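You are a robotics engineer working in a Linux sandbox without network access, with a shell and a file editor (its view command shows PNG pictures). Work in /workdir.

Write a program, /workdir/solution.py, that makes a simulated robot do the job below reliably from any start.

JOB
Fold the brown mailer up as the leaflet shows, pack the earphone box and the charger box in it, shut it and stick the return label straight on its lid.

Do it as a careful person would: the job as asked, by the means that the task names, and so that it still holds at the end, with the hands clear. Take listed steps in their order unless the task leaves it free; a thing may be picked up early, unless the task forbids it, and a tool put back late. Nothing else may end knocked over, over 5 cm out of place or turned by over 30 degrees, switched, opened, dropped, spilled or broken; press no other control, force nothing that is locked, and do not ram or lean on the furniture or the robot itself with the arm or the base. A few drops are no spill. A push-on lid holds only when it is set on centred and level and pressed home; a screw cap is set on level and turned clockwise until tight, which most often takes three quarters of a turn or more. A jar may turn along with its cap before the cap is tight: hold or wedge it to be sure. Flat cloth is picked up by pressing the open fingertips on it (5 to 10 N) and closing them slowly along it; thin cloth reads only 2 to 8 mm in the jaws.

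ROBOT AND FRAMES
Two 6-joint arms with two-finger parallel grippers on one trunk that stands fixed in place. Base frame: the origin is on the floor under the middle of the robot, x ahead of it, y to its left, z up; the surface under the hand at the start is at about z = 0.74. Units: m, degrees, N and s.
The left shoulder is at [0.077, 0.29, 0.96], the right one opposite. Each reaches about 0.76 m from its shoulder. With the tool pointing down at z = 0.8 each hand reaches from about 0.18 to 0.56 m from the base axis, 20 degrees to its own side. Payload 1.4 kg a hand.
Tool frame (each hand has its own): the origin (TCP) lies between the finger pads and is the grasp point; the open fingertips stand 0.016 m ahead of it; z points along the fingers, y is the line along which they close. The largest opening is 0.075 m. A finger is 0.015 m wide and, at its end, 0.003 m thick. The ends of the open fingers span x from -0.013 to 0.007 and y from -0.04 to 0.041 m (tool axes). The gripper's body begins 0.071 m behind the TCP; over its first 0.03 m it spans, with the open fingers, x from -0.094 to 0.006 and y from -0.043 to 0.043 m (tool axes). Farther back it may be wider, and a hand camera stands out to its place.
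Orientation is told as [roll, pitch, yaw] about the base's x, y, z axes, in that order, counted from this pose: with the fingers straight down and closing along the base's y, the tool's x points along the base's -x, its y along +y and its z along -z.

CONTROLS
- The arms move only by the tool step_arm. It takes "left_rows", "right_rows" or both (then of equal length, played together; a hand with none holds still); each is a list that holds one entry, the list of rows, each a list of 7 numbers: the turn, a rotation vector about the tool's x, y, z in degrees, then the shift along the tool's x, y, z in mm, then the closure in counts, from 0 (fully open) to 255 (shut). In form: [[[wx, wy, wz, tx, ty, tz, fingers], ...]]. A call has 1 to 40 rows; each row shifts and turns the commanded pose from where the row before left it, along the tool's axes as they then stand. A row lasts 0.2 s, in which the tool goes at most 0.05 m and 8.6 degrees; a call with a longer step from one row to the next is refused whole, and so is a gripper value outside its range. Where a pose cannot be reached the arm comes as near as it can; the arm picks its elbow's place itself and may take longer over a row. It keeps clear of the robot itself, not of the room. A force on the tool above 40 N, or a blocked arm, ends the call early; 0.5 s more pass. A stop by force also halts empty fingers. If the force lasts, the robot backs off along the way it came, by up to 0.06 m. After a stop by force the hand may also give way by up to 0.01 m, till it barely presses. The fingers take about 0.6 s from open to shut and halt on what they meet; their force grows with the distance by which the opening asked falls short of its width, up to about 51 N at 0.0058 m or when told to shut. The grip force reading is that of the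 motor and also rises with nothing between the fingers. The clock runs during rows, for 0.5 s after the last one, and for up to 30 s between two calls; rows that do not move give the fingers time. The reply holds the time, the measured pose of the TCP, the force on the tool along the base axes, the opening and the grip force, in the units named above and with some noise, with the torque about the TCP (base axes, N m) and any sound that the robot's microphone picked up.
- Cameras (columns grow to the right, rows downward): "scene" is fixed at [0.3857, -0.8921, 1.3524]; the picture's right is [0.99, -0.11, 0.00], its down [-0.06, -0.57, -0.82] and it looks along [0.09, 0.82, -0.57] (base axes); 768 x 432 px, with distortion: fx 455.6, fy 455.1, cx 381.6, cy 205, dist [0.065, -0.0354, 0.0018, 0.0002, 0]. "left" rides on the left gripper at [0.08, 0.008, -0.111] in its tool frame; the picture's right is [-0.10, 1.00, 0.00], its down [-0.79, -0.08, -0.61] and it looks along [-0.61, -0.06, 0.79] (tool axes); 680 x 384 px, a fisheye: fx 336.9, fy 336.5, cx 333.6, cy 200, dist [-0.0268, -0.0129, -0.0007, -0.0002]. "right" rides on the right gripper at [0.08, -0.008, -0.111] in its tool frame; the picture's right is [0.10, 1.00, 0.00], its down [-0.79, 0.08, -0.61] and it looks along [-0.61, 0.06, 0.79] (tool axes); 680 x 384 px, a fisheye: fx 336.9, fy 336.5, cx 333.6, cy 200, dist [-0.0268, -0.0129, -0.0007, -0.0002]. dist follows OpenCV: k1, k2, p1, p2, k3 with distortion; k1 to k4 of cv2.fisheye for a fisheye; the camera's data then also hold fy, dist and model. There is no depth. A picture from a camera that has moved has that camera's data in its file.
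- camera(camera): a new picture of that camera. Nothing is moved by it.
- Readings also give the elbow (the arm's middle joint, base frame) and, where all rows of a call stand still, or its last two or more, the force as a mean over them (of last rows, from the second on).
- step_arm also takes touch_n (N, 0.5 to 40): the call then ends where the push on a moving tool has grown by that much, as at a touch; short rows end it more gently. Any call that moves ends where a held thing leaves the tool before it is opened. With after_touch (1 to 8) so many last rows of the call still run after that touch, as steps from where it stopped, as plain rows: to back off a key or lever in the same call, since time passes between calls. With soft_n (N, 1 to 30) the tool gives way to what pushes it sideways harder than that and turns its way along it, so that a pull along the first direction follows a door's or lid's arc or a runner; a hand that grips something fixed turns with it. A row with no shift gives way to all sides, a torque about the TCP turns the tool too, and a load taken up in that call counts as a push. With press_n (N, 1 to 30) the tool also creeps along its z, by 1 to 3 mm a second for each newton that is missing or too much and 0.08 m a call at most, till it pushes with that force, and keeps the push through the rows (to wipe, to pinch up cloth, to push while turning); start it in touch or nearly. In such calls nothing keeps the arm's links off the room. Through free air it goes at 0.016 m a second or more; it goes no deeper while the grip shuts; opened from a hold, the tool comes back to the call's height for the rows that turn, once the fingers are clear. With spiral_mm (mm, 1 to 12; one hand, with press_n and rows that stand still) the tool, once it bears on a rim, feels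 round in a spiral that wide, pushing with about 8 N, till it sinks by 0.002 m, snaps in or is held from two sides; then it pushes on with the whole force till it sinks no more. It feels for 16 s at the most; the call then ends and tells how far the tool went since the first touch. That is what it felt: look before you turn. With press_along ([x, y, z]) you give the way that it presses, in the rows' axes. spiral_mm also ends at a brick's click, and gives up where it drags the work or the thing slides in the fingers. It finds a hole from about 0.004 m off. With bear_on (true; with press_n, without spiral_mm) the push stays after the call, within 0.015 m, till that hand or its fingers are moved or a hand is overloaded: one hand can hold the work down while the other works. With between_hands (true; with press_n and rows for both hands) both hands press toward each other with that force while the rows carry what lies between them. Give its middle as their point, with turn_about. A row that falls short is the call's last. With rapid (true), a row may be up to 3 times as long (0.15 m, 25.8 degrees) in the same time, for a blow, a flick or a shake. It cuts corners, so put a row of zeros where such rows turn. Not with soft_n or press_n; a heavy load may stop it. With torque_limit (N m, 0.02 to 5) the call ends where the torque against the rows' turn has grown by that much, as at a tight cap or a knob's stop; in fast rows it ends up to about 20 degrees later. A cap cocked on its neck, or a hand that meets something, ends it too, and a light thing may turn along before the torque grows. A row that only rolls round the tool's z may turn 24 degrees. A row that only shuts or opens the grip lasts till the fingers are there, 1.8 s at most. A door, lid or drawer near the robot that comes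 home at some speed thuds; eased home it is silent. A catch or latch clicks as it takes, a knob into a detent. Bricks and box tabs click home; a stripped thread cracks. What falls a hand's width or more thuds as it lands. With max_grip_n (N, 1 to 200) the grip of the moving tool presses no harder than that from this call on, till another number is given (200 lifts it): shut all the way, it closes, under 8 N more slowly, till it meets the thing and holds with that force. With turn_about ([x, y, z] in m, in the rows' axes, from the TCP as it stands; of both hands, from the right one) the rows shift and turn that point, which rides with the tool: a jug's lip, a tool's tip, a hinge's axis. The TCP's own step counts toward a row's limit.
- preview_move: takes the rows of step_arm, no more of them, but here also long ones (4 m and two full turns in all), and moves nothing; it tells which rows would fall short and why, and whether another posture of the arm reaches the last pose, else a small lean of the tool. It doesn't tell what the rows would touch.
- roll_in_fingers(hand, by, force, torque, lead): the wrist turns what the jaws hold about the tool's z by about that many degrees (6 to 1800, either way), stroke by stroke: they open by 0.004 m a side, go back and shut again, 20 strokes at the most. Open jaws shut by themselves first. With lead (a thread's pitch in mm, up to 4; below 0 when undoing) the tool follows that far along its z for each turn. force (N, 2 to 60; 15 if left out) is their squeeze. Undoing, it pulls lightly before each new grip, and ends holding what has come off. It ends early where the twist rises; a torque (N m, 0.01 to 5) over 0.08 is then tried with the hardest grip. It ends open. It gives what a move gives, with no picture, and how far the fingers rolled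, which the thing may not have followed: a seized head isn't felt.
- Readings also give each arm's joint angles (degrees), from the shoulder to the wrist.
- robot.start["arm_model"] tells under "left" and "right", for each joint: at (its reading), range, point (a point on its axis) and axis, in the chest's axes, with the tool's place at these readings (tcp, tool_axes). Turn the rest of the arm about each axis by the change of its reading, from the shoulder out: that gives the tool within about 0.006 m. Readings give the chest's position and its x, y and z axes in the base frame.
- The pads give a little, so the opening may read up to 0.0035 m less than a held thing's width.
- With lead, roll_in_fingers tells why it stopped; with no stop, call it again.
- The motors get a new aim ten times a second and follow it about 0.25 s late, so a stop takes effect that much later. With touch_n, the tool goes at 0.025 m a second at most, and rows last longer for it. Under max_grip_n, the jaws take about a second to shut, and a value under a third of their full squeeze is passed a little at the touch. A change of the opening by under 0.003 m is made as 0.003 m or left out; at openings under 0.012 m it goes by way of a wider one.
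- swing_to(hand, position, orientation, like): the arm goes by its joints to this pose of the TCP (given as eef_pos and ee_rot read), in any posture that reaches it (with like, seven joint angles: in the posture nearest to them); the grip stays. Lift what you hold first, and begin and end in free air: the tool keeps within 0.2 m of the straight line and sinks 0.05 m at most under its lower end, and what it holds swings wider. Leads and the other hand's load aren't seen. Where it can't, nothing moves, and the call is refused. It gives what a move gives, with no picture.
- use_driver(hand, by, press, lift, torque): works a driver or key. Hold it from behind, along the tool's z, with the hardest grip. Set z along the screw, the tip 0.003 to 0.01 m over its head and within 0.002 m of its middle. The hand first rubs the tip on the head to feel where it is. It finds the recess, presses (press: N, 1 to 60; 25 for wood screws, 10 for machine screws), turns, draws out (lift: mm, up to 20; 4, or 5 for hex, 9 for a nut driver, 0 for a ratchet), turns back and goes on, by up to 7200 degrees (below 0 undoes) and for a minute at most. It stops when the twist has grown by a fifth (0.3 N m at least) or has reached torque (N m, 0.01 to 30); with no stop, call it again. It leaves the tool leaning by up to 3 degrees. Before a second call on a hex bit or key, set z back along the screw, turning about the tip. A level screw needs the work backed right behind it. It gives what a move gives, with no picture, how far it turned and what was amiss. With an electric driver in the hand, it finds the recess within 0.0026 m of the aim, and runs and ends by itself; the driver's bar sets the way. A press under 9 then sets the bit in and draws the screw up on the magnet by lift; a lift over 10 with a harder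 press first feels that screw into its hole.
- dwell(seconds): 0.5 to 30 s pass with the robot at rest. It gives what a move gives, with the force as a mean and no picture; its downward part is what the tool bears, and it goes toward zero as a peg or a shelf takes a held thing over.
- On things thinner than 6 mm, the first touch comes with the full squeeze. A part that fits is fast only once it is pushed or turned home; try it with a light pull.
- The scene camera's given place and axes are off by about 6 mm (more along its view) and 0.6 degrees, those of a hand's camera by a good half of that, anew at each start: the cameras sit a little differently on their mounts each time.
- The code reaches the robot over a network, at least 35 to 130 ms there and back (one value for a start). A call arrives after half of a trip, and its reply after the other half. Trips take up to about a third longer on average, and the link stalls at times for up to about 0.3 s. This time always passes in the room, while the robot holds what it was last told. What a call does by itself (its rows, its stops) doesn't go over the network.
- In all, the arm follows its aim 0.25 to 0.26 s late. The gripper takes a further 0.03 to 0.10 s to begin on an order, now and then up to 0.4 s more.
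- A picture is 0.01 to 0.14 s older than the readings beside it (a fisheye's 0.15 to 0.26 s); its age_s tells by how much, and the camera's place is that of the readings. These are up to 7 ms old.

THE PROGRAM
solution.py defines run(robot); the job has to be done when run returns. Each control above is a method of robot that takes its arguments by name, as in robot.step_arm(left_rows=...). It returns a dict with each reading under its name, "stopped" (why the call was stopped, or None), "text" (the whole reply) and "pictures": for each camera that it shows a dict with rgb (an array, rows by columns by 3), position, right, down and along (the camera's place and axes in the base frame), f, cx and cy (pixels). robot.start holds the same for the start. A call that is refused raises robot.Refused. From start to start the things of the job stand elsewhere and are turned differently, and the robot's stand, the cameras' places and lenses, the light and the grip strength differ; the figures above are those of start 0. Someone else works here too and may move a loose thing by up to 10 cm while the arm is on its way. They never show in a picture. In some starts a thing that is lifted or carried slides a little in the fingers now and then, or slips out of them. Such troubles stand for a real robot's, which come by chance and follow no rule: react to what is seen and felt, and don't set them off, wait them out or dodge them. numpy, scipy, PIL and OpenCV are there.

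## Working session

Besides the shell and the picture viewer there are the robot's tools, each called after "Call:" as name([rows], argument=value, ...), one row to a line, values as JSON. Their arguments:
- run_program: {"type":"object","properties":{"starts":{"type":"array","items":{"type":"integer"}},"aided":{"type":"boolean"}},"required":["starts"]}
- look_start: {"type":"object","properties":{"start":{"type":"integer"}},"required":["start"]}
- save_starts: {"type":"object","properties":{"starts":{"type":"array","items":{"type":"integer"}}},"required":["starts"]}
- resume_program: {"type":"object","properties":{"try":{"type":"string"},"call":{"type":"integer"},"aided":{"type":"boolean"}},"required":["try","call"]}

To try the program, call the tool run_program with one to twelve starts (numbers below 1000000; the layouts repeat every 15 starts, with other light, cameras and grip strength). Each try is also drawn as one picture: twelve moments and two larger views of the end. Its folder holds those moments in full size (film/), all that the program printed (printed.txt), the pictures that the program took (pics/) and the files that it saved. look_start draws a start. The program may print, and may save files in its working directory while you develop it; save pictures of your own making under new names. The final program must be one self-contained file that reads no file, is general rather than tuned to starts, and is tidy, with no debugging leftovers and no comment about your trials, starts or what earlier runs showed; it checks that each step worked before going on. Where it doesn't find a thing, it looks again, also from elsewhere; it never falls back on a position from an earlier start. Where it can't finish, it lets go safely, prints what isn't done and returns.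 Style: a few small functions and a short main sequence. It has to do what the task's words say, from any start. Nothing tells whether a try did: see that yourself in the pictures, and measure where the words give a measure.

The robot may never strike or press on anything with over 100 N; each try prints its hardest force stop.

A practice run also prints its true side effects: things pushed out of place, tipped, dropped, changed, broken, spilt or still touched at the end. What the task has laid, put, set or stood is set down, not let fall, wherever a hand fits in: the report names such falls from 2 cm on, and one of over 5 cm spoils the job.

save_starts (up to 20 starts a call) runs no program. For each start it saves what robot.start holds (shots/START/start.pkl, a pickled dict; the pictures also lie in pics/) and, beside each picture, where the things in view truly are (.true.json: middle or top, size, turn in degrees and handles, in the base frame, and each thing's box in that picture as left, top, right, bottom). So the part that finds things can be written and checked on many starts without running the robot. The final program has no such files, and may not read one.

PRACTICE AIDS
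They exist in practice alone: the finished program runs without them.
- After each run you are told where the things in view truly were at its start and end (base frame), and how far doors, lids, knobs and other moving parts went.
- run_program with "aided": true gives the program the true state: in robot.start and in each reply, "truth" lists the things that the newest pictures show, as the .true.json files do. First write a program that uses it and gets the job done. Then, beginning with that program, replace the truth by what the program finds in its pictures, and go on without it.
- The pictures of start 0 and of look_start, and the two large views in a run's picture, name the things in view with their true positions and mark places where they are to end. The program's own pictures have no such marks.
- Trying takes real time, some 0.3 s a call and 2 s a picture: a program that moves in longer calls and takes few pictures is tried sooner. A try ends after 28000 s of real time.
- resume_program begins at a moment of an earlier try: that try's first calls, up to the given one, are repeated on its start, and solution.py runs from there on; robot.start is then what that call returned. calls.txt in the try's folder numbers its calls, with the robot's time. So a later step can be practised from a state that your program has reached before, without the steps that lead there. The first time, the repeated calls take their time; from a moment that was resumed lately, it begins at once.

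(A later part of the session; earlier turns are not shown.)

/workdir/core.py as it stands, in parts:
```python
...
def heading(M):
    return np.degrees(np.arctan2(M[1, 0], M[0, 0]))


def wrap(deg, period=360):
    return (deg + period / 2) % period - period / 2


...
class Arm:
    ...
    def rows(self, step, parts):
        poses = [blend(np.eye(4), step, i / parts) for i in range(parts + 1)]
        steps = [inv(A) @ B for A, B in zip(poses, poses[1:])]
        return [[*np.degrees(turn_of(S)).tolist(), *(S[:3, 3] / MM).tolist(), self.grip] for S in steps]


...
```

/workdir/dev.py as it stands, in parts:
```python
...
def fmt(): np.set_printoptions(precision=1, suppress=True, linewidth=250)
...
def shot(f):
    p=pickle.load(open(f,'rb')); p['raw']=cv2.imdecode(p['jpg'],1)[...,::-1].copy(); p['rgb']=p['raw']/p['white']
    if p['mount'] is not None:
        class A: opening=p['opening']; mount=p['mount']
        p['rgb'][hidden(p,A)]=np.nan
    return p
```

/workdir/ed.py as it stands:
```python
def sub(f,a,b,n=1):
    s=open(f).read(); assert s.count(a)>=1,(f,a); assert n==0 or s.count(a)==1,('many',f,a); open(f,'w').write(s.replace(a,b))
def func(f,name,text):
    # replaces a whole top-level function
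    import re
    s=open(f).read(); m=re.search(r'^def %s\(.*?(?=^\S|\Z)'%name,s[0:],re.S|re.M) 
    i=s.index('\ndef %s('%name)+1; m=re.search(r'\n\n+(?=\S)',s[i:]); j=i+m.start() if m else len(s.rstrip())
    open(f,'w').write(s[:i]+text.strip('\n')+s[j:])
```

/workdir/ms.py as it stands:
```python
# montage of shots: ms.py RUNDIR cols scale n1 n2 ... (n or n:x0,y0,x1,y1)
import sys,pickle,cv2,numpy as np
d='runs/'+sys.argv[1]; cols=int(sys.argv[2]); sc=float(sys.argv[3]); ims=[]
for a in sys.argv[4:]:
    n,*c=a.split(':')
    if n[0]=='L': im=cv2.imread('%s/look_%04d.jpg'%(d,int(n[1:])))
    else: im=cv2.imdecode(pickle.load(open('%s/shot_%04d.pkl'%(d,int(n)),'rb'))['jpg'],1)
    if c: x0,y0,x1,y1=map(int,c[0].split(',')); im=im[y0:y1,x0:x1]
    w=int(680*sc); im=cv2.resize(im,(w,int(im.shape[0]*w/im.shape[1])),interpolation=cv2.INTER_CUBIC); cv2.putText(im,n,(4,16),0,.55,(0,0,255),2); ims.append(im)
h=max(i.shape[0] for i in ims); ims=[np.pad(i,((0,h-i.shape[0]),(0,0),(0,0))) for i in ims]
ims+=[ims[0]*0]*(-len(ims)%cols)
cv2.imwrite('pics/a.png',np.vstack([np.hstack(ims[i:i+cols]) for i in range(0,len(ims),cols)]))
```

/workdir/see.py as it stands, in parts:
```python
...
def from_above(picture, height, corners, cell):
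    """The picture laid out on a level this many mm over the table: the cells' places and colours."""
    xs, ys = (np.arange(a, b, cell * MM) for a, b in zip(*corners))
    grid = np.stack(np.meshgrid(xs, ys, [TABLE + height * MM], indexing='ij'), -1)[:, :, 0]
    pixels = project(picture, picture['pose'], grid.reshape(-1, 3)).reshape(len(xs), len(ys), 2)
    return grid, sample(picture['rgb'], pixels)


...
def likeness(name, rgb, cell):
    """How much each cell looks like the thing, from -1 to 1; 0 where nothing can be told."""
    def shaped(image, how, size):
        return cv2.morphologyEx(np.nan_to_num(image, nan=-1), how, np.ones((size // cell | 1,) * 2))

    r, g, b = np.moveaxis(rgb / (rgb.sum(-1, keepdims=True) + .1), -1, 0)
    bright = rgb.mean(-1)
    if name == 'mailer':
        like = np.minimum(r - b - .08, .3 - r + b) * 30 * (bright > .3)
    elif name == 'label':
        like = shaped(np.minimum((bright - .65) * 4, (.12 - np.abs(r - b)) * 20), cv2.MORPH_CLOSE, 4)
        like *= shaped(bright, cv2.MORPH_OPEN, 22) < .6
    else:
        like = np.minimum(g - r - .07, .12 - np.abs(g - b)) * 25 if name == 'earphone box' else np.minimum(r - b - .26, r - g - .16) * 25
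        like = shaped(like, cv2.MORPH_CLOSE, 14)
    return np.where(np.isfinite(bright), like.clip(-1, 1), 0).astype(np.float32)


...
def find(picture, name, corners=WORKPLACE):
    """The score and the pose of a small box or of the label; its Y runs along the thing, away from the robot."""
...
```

View /workdir/pics/a.png

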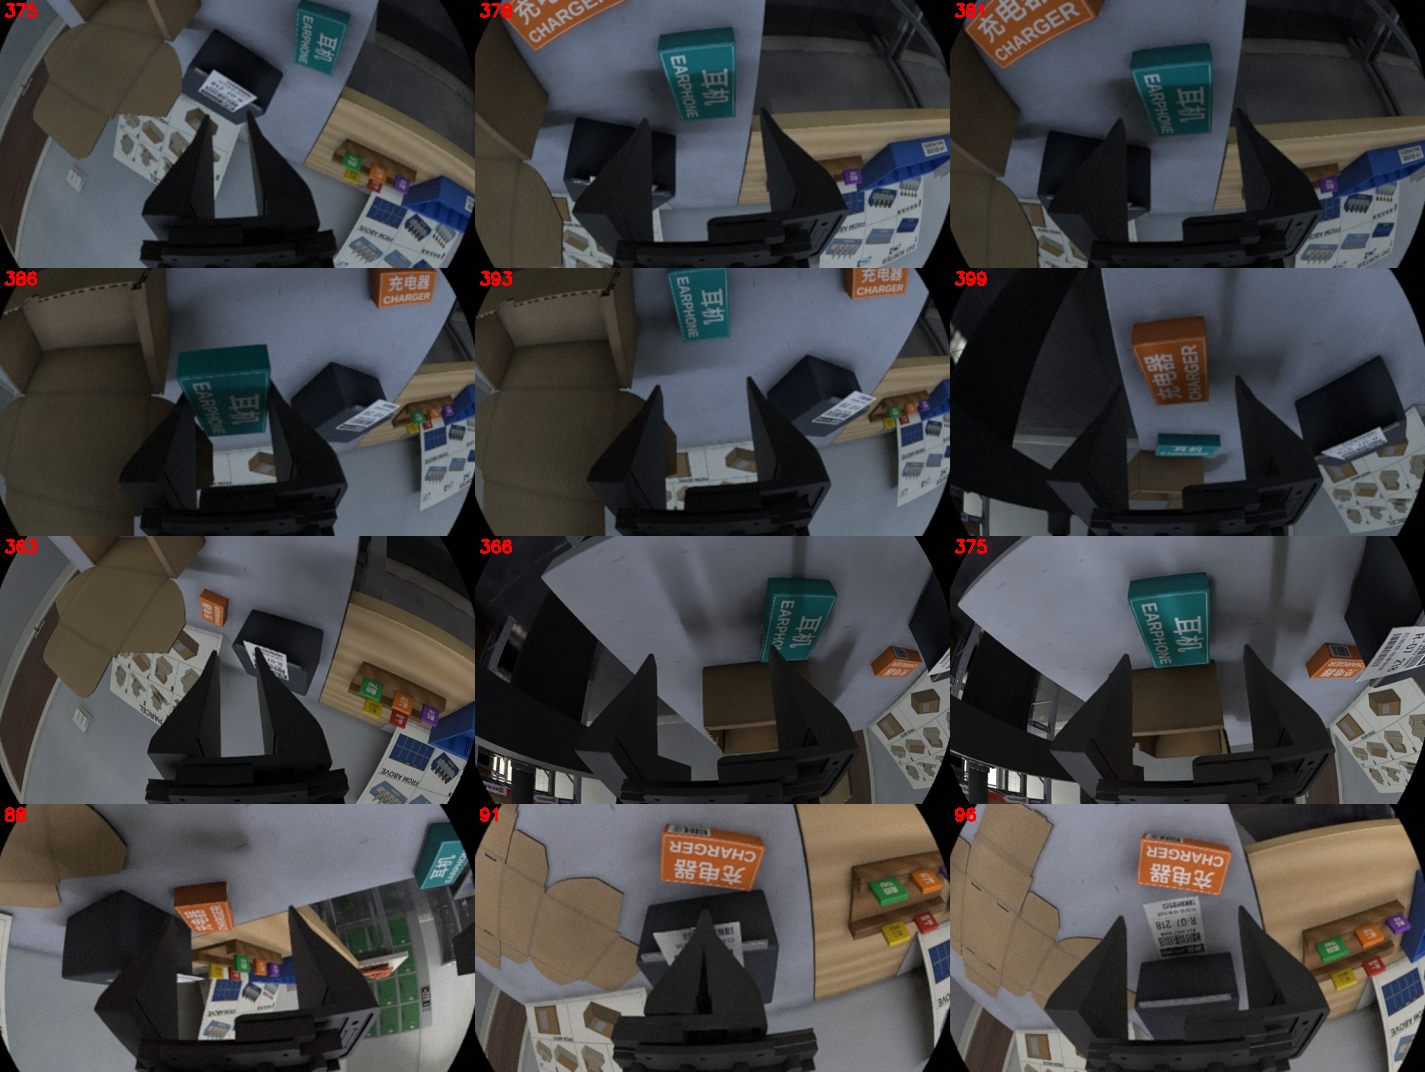

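```bash
cd /workdir; cat > t12.py <<'E'
from dev import *
import glob
fmt()
for f in sorted(glob.glob('runs/077_start214/shot_00[678]*.pkl')):
    p=shot(f); s,pl=find(p,'label'); t=p['truth'].get('return label')
    print(f[-8:-4],p['name'],'%.2f'%s,pl[:2,3]*1000,round(heading(pl)),t and (t['centre'],t['yaw']))
E
python3 t12.py; python3 ms.py 077_start214 3 .7 68 71 74 77 80 83; for n in 210 211 212 216 218 219; do echo "--- $n"; sed -n '/DONE crease the back/,/DONE crease the front\|GAVE/p' runs/077_start$n/log.txt | grep -v "^==\|ANG failed" | cut -c1-150 | head -12; done
```

```text
0062 right 0.22 [740. 466.] -118 ([0.66, 0.264, 0.815], -93.0)
0065 right 0.14 [791. 146.] -36 ([0.66, 0.264, 0.815], -93.0)
0068 left 0.30 [647. 260.] -95 ([0.66, 0.264, 0.815], -93.0)
0071 left 0.17 [615. 222.] -86 ([0.66, 0.264, 0.815], -93.0)
0075 left 0.19 [707. 138.] -54 ([0.66, 0.264, 0.815], -93.0)
0078 left 0.36 [647. 262.] -93 ([0.66, 0.264, 0.815], -93.0)
0081 left 0.22 [313. 279.] -90 ([0.66, 0.264, 0.815], -93.0)
0084 left 0.32 [655. 259.] -93 ([0.66, 0.264, 0.815], -93.0)
0086 scene 0.35 [655. 262.] -95 ([0.66, 0.264, 0.815], -93.0)
0087 left 0.39 [645. 263.] -93 ([0.66, 0.264, 0.815], -93.0)
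0088 right 0.26 [691.  93.] -45 ([0.66, 0.264, 0.815], -93.0)
--- 210
look 161 r  64 0.48 d [4.3 0.4 1.3] box [ 360. -218.] -89 true [ 363. -210.] -89.0 
look 164 r  47 0.47 d [ 0.  -1.4 -0.5] box [ 361. -217.] -89 true [ 363. -210.] -89.0 
  167 dip 3.0 on edge -1.07 [  45.4 -127.5   -2.2] [ 45.6 -61.   -0.5] [-0.4 -1.7 19.9]
  168 dip 3.5 on edge -1.03 [  45.3 -128.6   -3.1] [ 45.3 -62.1  -0.6] [ 0.7  0.5 20.2]
  169 dip 4.0 on edge -0.92 [  44.2 -128.6   -3.9] [ 44.1 -62.2  -0.5] [ 0.9  0.8 18.3]
  170 dip 4.4 on edge -0.86 [  44.1 -128.6   -3.9] [ 44.  -62.2  -0.5] [ 0.9  1.  18. ]
  171 dip 4.7 on edge -0.89 [  44.2 -128.4   -4.7] [ 44.2 -62.   -0.5] [ 0.8  0.6 17.7]
  172 dip 5.1 on edge -0.93 [  44.4 -129.1   -4.9] [ 44.5 -62.7  -0.4] [-0.1  1.4 18. ]
edge     173 r tip [  44.2 -125.9   -5.1] goal [  45.  -120.9   -2.7] F [ 0.6  1.1 16.4] op 62.9
top      174 r tip [  46.2 -101.    42. ] goal [  45.  -102.4   48. ] F [ 1.9 -2.  16.4] op 62.6
look 180 r  125 0.54 d [-5.2  3.   0.7] box [ 360. -221.] -89 true [ 363. -210.] -89.0 front 19(?)
--- 211
look 168 r  81 0.64 d [ 7.2  0.7 -0. ] box [ 359. -217.] -92 true [ 364. -222.] -92.0 
look 171 r  67 0.68 d [-2.  -2.  -0.3] box [ 360. -217.] -91 true [ 364. -222.] -92.0 
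  174 dip 3.0 on edge -0.98 [  44.7 -128.3   -0.7] [ 44.9 -61.9   1.1] [-0.6 -0.9 21.4]
  175 dip 3.4 on edge -1.03 [  43.9 -128.9   -1.4] [ 43.9 -62.4   1.2] [ 0.1 -0.4 21.2]
  176 dip 3.9 on edge -0.92 [  44.1 -129.    -2.1] [ 44.2 -62.5   1.4] [ 0.4  0.1 16.7]
  177 dip 4.3 on edge -0.89 [  44.3 -129.    -2.3] [ 44.3 -62.6   1.4] [ 0.2  0.  16.9]
  178 dip 4.7 on edge -0.73 [  43.5 -129.4   -2.4] [ 43.6 -63.    1.3] [ 1.   0.9 16.1]
  179 dip 4.9 on edge -0.95 [  43.3 -129.1   -3.4] [ 43.6 -62.8   1.2] [ 1.4  0.1 18.5]
edge     180 r tip [  43.3 -125.3   -3.4] goal [  45.  -120.3   -2.5] F [ 1.3  0.2 16.4] op 61.5
top      181 r tip [  45.9 -100.1   43.9] goal [  45.  -101.7   47.6] F [ 1.6 -1.9 16.5] op 61.2
look 187 r  158 0.68 d [-4.8  2.9  1.1] box [ 360. -222.] -91 true [ 364. -222.] -92.0 front 18(?)
--- 212
look 172 r  70 0.58 d [ 2.5  0.5 -0.3] box [ 370. -238.] -96 true [ 375. -238.] -96.0 
look 175 r  63 0.66 d [ 0.8 -2.2 -1. ] box [ 370. -237.] -96 true [ 375. -238.] -96.0 
  178 dip 3.0 on edge -0.78 [  45.9 -129.3   -1.8] [ 45.9 -62.8  -0.3] [-0.5  0.6 16.3]
  179 dip 3.3 on edge -0.92 [  45.3 -129.8   -2.5] [ 45.  -63.4  -0.5] [-0.4  0.5 18.2]
  180 dip 3.7 on edge -0.85 [  44.9 -129.8   -3.1] [ 44.8 -63.3  -0.3] [-0.5  1.2 16.6]
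  181 dip 4.0 on edge -0.74 [  44.6 -129.8   -3.8] [ 44.5 -63.3  -0.3] [-0.   2.4 15.3]
  182 dip 4.3 on edge -0.72 [  44.4 -130.1   -4.1] [ 44.4 -63.7  -0.4] [ 2.1  1.7 15.4]
  183 dip 4.5 on edge -0.73 [  44.5 -130.2   -4.2] [ 44.5 -63.8  -0.4] [ 0.5  1.3 14.6]
edge     184 r tip [  44.5 -125.7   -4.3] goal [  45.  -119.8   -2. ] F [ 0.7  1.2 12.2] op 60.5
look 188 r  77 0.66 d [ 1.7  1.7 -0.2] box [ 371. -236.] -97 true [ 375. -238.] -96.0 
look 191 r  65 0.66 d [-1.4 -1.6  0.2] box [ 371. -236.] -96 true [ 375. -238.] -96.0 
  194 dip 3.0 on edge -0.90 [  43.9 -128.6   -1.8] [ 43.8 -62.2  -0.2] [ 0.8 -0.6 18.3]
--- 216
look 159 r  89 0.78 d [ 2.6  0.1 -2. ] box [ 367. -218.] -91 true [ 372. -212.] -90.0 
look 162 r  67 0.73 d [ 1.4  0.  -1.1] box [ 367. -218.] -91 true [ 372. -212.] -90.0 
  165 dip 3.0 on edge -1.06 [  46.5 -129.6   -0.2] [ 46.8 -63.1   1.5] [-0.2 -2.6 22.6]
  166 dip 3.5 on edge -1.09 [  45.9 -130.8   -1.2] [ 46.1 -64.3   1.4] [ 0.8 -0.3 22.9]
  167 dip 4.0 on edge -0.10 [  45.9 -131.7   -1.6] [ 46.  -65.3   1.2] [ 2.3  2.3 21.1]
  168 dip 3.8 on edge -0.24 [  45.6 -130.2   -1.2] [ 45.8 -63.8   1.7] [ 1.6  0.6 19.1]
edge     169 r tip [  45.6 -124.7   -1.1] goal [  45.  -119.3   -1.2] F [ 0.8 -0.7 19.1] op 59.4
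look 173 r  89 0.78 d [-0.9  0.8  0.8] box [ 366. -218.] -91 true [ 371. -212.] -90.0 
look 176 r  67 0.71 d [ 0.6 -0.8 -0.8] box [ 366. -218.] -91 true [ 371. -212.] -90.0 
  179 dip 3.0 on edge -1.02 [  44.2 -128.5   -0.3] [ 44.5 -62.    1.7] [-1.  -0.5 21.3]
  180 dip 3.5 on edge -1.02 [  44.2 -129.7   -0.8] [ 44.4 -63.2   1.5] [ 0.  -1.  21.3]
  181 dip 3.9 on edge -0.16 [  43.5 -130.2   -1.3] [ 43.6 -63.7   1.4] [ 1.1  2.3 19.5]
--- 218
look 120 r  86 0.76 d [ 7.1 -2.8 -2.9] box [ 359. -178.] -90 true [ 350. -184.] -91.0 
look 123 r  69 0.76 d [ 1.  -1.  -0.5] box [ 359. -178.] -90 true [ 350. -184.] -91.0 
  126 dip 3.0 on edge -1.19 [  45.8 -129.1   -0.3] [ 46.1 -62.6   1.5] [ 0.5 -2.7 21.4]
  127 dip 3.6 on edge -1.22 [  45.1 -129.8   -1.2] [ 45.4 -63.4   1.3] [-0.6 -1.1 24.2]
  128 dip 4.2 on edge -0.40 [  44.9 -129.9   -1.3] [ 45.1 -63.4   1.5] [-0.1  1.3 21.5]
edge     129 r tip [  44.9 -125.2   -1.3] goal [  45.  -118.6   -1.6] F [ 0.9 -1.5 21. ] op 58.0
look 133 r  91 0.80 d [-1.6  2.6  0.4] box [ 358. -179.] -91 true [ 349. -184.] -91.0 
look 136 r  68 0.75 d [ 0.9 -0.9 -0.5] box [ 358. -179.] -91 true [ 349. -184.] -91.0 
  139 dip 3.0 on edge -1.26 [  44.4 -129.8   -0.1] [ 44.4 -63.3   1.2] [-0.  -3.8 23.4]
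  140 dip 3.6 on edge -1.15 [  43.9 -130.    -1.2] [ 43.9 -63.6   1.4] [ 0.2 -1.8 23.1]
  141 dip 4.2 on edge -0.04 [  43.8 -130.1   -1.3] [ 43.9 -63.6   1.6] [ 0.5  2.3 20. ]
  142 dip 3.9 on edge -0.33 [  44.1 -129.9   -1.4] [ 44.2 -63.4   1.5] [ 1.1 -0.8 20.5]
--- 219
look 157 r  90 0.72 d [ 6.  -1.6 -1.8] box [ 340. -195.] -91 true [ 333. -198.] -90.0 
look 160 r  72 0.74 d [ 1.  -0.7 -0.4] box [ 341. -195.] -90 true [ 333. -198.] -90.0 
  NOTE 163 243.6 ["right hand out of reach, approached as far as the arm can: row 5 (row 5: the arm would meet the robot's body; short by 0.004 m and 
  163 dip 3.0 on edge -1.17 [  47.3 -129.9   -0.2] [ 47.2 -63.4   1.4] [ 0.3 -3.1 22.9]
  NOTE 164 244.4 ["right hand out of reach, approached as far as the arm can: row 1 (row 1: the arm would meet the robot's body; short by 0.014 m and 
  164 dip 3.6 on edge -1.13 [  47.3 -129.9   -0.2] [ 47.2 -63.4   1.4] [ 0.  -4.  21.9]
  NOTE 165 245.3 ["right hand out of reach, approached as far as the arm can: row 1 (row 1: the arm would meet the robot's body; short by 0.021 m and 
  165 dip 4.1 on edge -1.14 [  47.3 -129.8   -0.2] [ 47.2 -63.3   1.4] [ 0.9 -3.1 22.9]
  NOTE 166 246.2 ["right hand out of reach, approached as far as the arm can: row 1 (row 1: the arm would meet the robot's body; short by 0.018 m and 
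  166 dip 4.7 on edge -1.16 [  47.3 -129.8   -0.2] [ 47.2 -63.3   1.4] [ 0.4 -3.4 21.5]
  NOTE 167 247.0 ["right hand out of reach, approached as far as the arm can: row 1 (row 1: the arm would meet the robot's body; short by 0.019 m and 
  167 dip 5.3 on edge -1.19 [  47.3 -129.8   -0.2] [ 47.2 -63.3   1.4] [ 0.7 -4.9 22.4]Traceback (most recent call last):
  File "/workdir/ms.py", line 7, in <module>
    else: im=cv2.imdecode(pickle.load(open('%s/shot_%04d.pkl'%(d,int(n)),'rb'))['jpg'],1)
                                      ~~~~^^^^^^^^^^^^^^^^^^^^^^^^^^^^^^^^^^^^
FileNotFoundError: [Errno 2] No such file or directory: 'runs/077_start214/shot_0074.pkl'
```

View /workdir/pics/a.png

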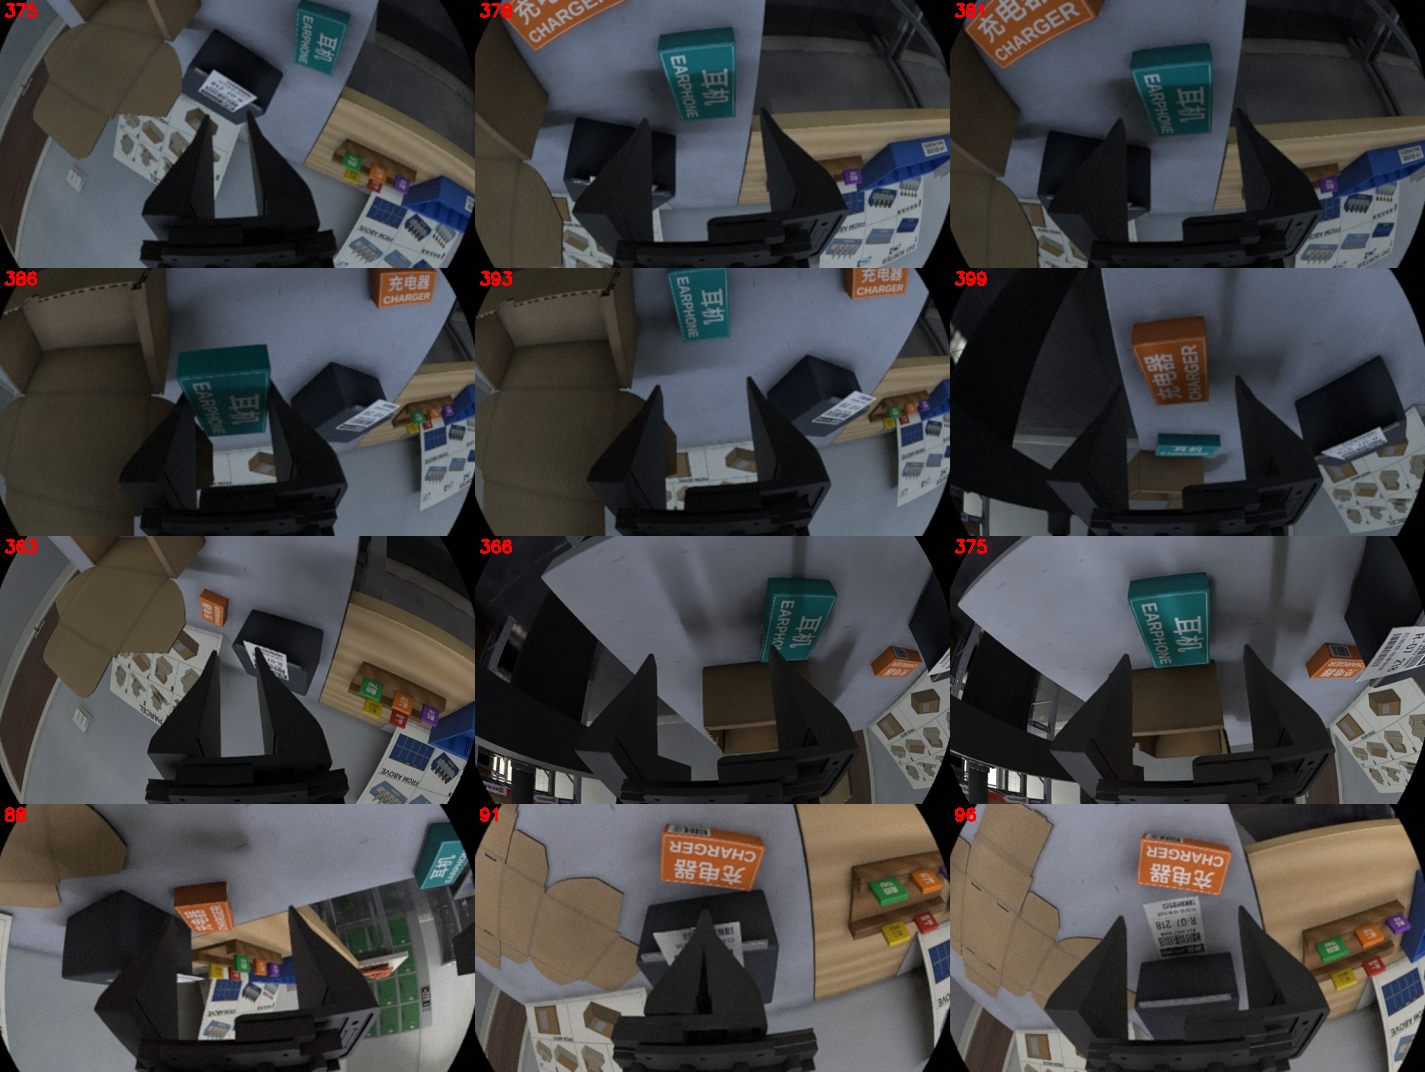

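```bash
cd /workdir; cat > t12.py <<'E'
from dev import *
import glob
fmt(); rows=[]
for f in ['077_start214/shot_0068','077_start214/shot_0078','077_start214/shot_0084','077_start214/shot_0087','077_start219/shot_0078','079_start211/shot_0506','079_start211/shot_0539']:
    f='runs/'+f+'.pkl'
    if not os.path.exists(f): print('no',f); continue
    p=shot(f); t=p['truth'].get('return label'); c=np.array(t['centre'][:2])
    grid,rgb=from_above(p,(t['centre'][2]-.74)*1000,(c-.09,c+.09),1); rgb=rgb[:180,:180]
    rows.append(np.vstack([np.nan_to_num(rgb).clip(0,1.3)[...,::-1]*190,np.repeat((likeness('label',rgb,1)[...,None]+1)*127,3,2)]))
    print(f,np.nanpercentile(rgb[60:120,70:110].mean(-1),[20,50,80]).round(2).tolist())
cv2.imwrite('pics/a.png',np.hstack(rows))
E
python3 t12.py
```

```text
runs/077_start214/shot_0068.pkl [0.9, 1.28, 1.71]
runs/077_start214/shot_0078.pkl [0.78, 1.03, 1.32]
runs/077_start214/shot_0084.pkl [0.93, 1.27, 1.63]
runs/077_start214/shot_0087.pkl [0.67, 0.93, 1.18]
no runs/077_start219/shot_0078.pkl
runs/079_start211/shot_0506.pkl [0.64, 1.05, 1.37]
runs/079_start211/shot_0539.pkl [0.29, 0.52, 0.63][ WARN:0@0.331] global loadsave.cpp:1063 imwrite_ Unsupported depth image for selected encoder is fallbacked to CV_8U.
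```

View /workdir/pics/a.png

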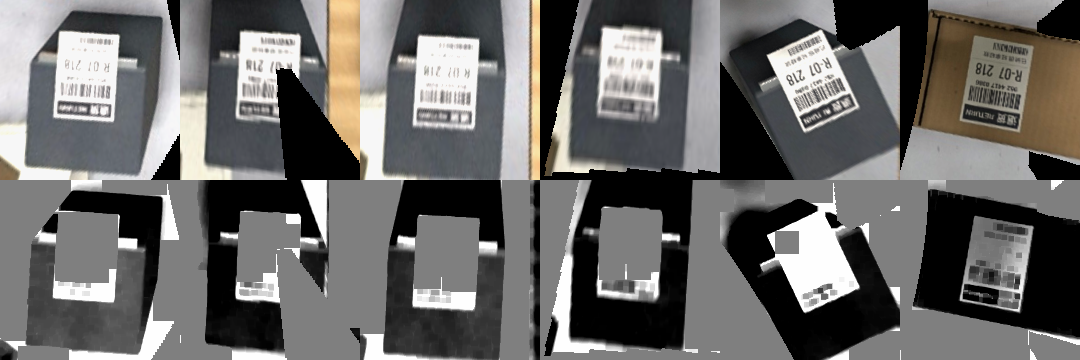

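```bash
cd /workdir; cat > e1.py <<'E'
from ed import *
sub('see.py',"        like *= shaped(bright, cv2.MORPH_OPEN, 22) < .6\n","        like *= shaped(bright, cv2.MORPH_OPEN, 28) < np.maximum(.6, .7 * shaped(bright, cv2.MORPH_CLOSE, 8))\n")
E
python3 e1.py; cat > t13.py <<'E'
from dev import *
import glob
fmt()
for d in sorted(glob.glob('runs/07[57]_*')):
    out=[]
    for f in sorted(glob.glob(d+'/shot_00[678]*.pkl'))[2:8]:
        p=shot(f); t=p['truth'].get('return label')
        if p['name']!='left': continue
        s,pl=find(p,'label')
        ok=t and np.linalg.norm(pl[:2,3]-t['centre'][:2])<.025
        out.append('%.2f'%s+('(%.0f)'%wrap(heading(pl)-t['yaw']) if ok else 'X'))
    print(d[5:],*out)
E
python3 t13.py; cat mock.py | head -70
```

```text
075_start210 0.67(-2) 0.80(-1) 0.55(-1) 0.55(-1) 0.33X
075_start212 0.49(0) 0.69(0) 0.63(0) 0.78(0) 0.34X
075_start215 0.83(-2) 0.83(0) 0.30X 0.22X
075_start218 0.61(-2) 0.68(-1) 0.67(0) 0.65(0)
075_start219 0.63(-1) 0.72(-1) 0.59(-1) 0.74(-1) 0.64(-1) 0.27(-18)
077_start210 0.69(-2) 0.79(-1) 0.48(9) 0.56(0) 0.37X
077_start211 0.64(-4) 0.80(-2) 0.22X 0.12X
077_start212 0.46(1) 0.70(0) 0.66(0) 0.80(0)
077_start214 0.73(-2) 0.22X 0.33(5) 0.69(0) 0.22X 0.74(0)
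077_start216 0.74(-2) 0.66(-2) 0.36X 0.33X
077_start218 0.64(-1) 0.67(-1) 0.70(0) 0.67(0)
077_start219 0.64(-1) 0.73(-1) 0.61(-1) 0.75(0) 0.63(-1) 0.28(-18)
# kinematic stand-in for smoke tests: the world is what the job believes
import os; os.environ['OMP_NUM_THREADS']=os.environ['OPENBLAS_NUM_THREADS']='1'
from t9 import *
import dev, inspect
class Mock:
    class Refused(Exception): pass
    def __init__(m,i):
        m.world=offline(i); m.start=dict(m.world.robot.start); m.t=0; m.op={'left':75,'right':75}; m.job=None; m.near={}
    def callers(m): return [f.name for f in traceback.extract_stack()]
    def reply(m,text=''):
        r={'t':m.t,'text':text,'stopped':None}
        for h in m.job.hands:
            M=h.fk(h.wanted); s=h.side
            r.update({s+'_eef_pos':M[:3,3],s+'_ee_rot':Rotation.from_matrix(M[:3,:3]@DOWN).as_euler('xyz',degrees=True),s+'_joint angles':np.insert(np.degrees(h.wanted),2,0),s+'_opening':m.op[s]*MM,s+'_contact_force':np.zeros(3),s+'_ft_torque':np.zeros(3)})
        return r
    def step_arm(m,**kw):
        c=m.callers()
        for s in m.op:
            if s+'_rows' in kw:
                rows=kw[s+'_rows'][0]; assert 0<len(rows)<=40; g=rows[-1][6]; assert isinstance(g,int) and 0<=g<=255
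                w={'pry':63,'take_box':48,'pack':48,'park':48,'latch_side':9,'grip_side':9,'fold_left_side':9,'fold_right_side':9,'bring_round':9,'fold_wing':5.4,'hold_lid':2,'take_lid':2,'fold_flap':2,'fold_wings':2}
                m.op[s]=max(75*(1-g/255),([w[k] for k in c[::-1] if k in w]+[0])[0]*(g==255))
        m.t+=.5+.2*len(rows)
        return m.reply('heard: click, click' if 'latch_side' in c else '')
    def swing_to(m,**kw): return m.reply()
    def camera(m,camera):
        j=m.job; p=dict(m.start['pictures'][camera]); h=getattr(j,camera,None); C=h.now@h.given_mount if h else camera_pose(p)
        known='find the other things' in j.done; w=j if known else m.world; E=m.world.site.edges
        im=np.full(p['rgb'].shape,.6,np.float32)
        def poly(P,col):
            P=np.array(P); P=np.concatenate([np.linspace(a,b,12) for a,b in zip(P,np.roll(P,-1,0))])
            cv2.fillPoly(im,[np.rint(project(p,C,P)*8).clip(-1e5,1e5).astype(np.int32)],col,cv2.LINE_8,3)
        x0,y1,y0,x1=E['near'][0,3],E['left'][1,3],E['right'][1,3],E['leaflet'][0,3]
        poly([(x0,y0,TABLE),(x1,y0,TABLE),(x1,y1,TABLE),(x0,y1,TABLE)],(1,1,1)); poly([(x1,y0,TABLE),(x1+.1,y0,TABLE+.2),(x1+.1,y1,TABLE+.2),(x1,y1,TABLE)],(1.3,1.25,1.1))
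        A=dict(w.angles); f=[x for x in traceback.extract_stack() if x.name in('pry','fold_flap','shut_lid') and '(' in x.line.split('loose')[-1] and 'loose' in x.line]
        if f: A.update({'pry':{'front' if 'back' in j.angles else 'back':16},'fold_flap':{'flap':66},'shut_lid':{'lid':91}}[f[0].name])
        for n,M in fold(A).items():
            for z in (0,1.5,3): poly(apply(w.box@M,np.c_[PANELS[n][3],[z]*len(PANELS[n][3])]*MM),(.8,.62,.45))
        T=dict(w.site.things)
        if 'pack' in m.callers() and 'take_box' not in m.callers():
            n=[n for n in SLOTS if n not in j.done][0]; T[n]=j.left.now@inv(on_box(j.left,np.eye(4),PACKING,3)[0]) if j.carried else j.box@pose(p=(-SLOTS[n]*MM,0,.003))
        for n,col in zip(BOXES,((.15,.6,.6),(1,.45,.15))):
            for z in np.linspace(0,BOXES[n][2],8): poly(apply(T[n],rectangle(*BOXES[n][:2],z)*MM),col)
        F=T['label']
        for z in np.linspace(0,74,12)*(C[2,3]>.87 or 'label' in str(m.callers())): poly(apply(F,(rectangle(120,118,z)+(0,40,0))*MM),(.2,.2,.2))
        if 'stick_label' in m.callers(): F=label_spot(j.right)@pose(p=(0,0,-.005))
        poly(apply(F,rectangle(60,85,75)*MM),(1.2,1.2,1.2))
        for y in range(-30,31,15): poly(apply(F,(rectangle(44,3,75)+(0,y,0))*MM),(.1,.1,.1))
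        p['rgb']=(im*j.white[camera]).clip(0,255).astype(np.uint8)
        return {'pictures':{camera:p}}
def watch(m,j):
    # reports how near the hands come to each other and to the things
    adv=Arm.advance
    def advance(h,M,push):
        S=adv(h,M,push); o=j.left if h is j.right else j.right; c=[f for f in m.callers() if f not in('advance','move','go','sight','insist','<dictcomp>','callers','view','look')][-1]
        P=apply(M,hand_points(75*(1-h.grip/255)))
        checks={'hand':cKDTree(P).query(apply(o.goal,hand_points(75*(1-o.grip/255))))[0].min()/MM-35,'room':h.room(M)+3,'site':m.world.site.clearance(P[(P[:,2]<.95)]).min()-3 if (P[:,2]<.95).any() and 'label' not in c else 9}
        for k,v in checks.items():
            if v<0: m.near[c,h.side[0],k]=min(m.near.get((c,h.side[0],k),0),round(float(v)))
        return S
    Hand.advance=advance
if __name__=='__main__':
    os.makedirs('/tmp/mock',exist_ok=True)
    for i in map(int,sys.argv[1:]):
        os.chdir('/workdir'); LOG[0]=None; m=Mock(i); os.chdir('/tmp/mock'); open('log.txt','w'); t0=time.time()
        j=m.job=Dev(m); j.aided=False; j.reply=m.start; Dev.dump=lambda s,tag: log('==',tag,s.reply['t']); import plan; plan.mount_shift=lambda *a: np.zeros(3)
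        watch(m,j); steps(j,tries=1); os.rename('log.txt','log%d.txt'%i)
        print(i,'t %.0f calls %d real %.0f'%(m.t,j.calls,time.time()-t0),' '.join('%s/%s/%s%d'%(*k,v) for k,v in m.near.items()))
```

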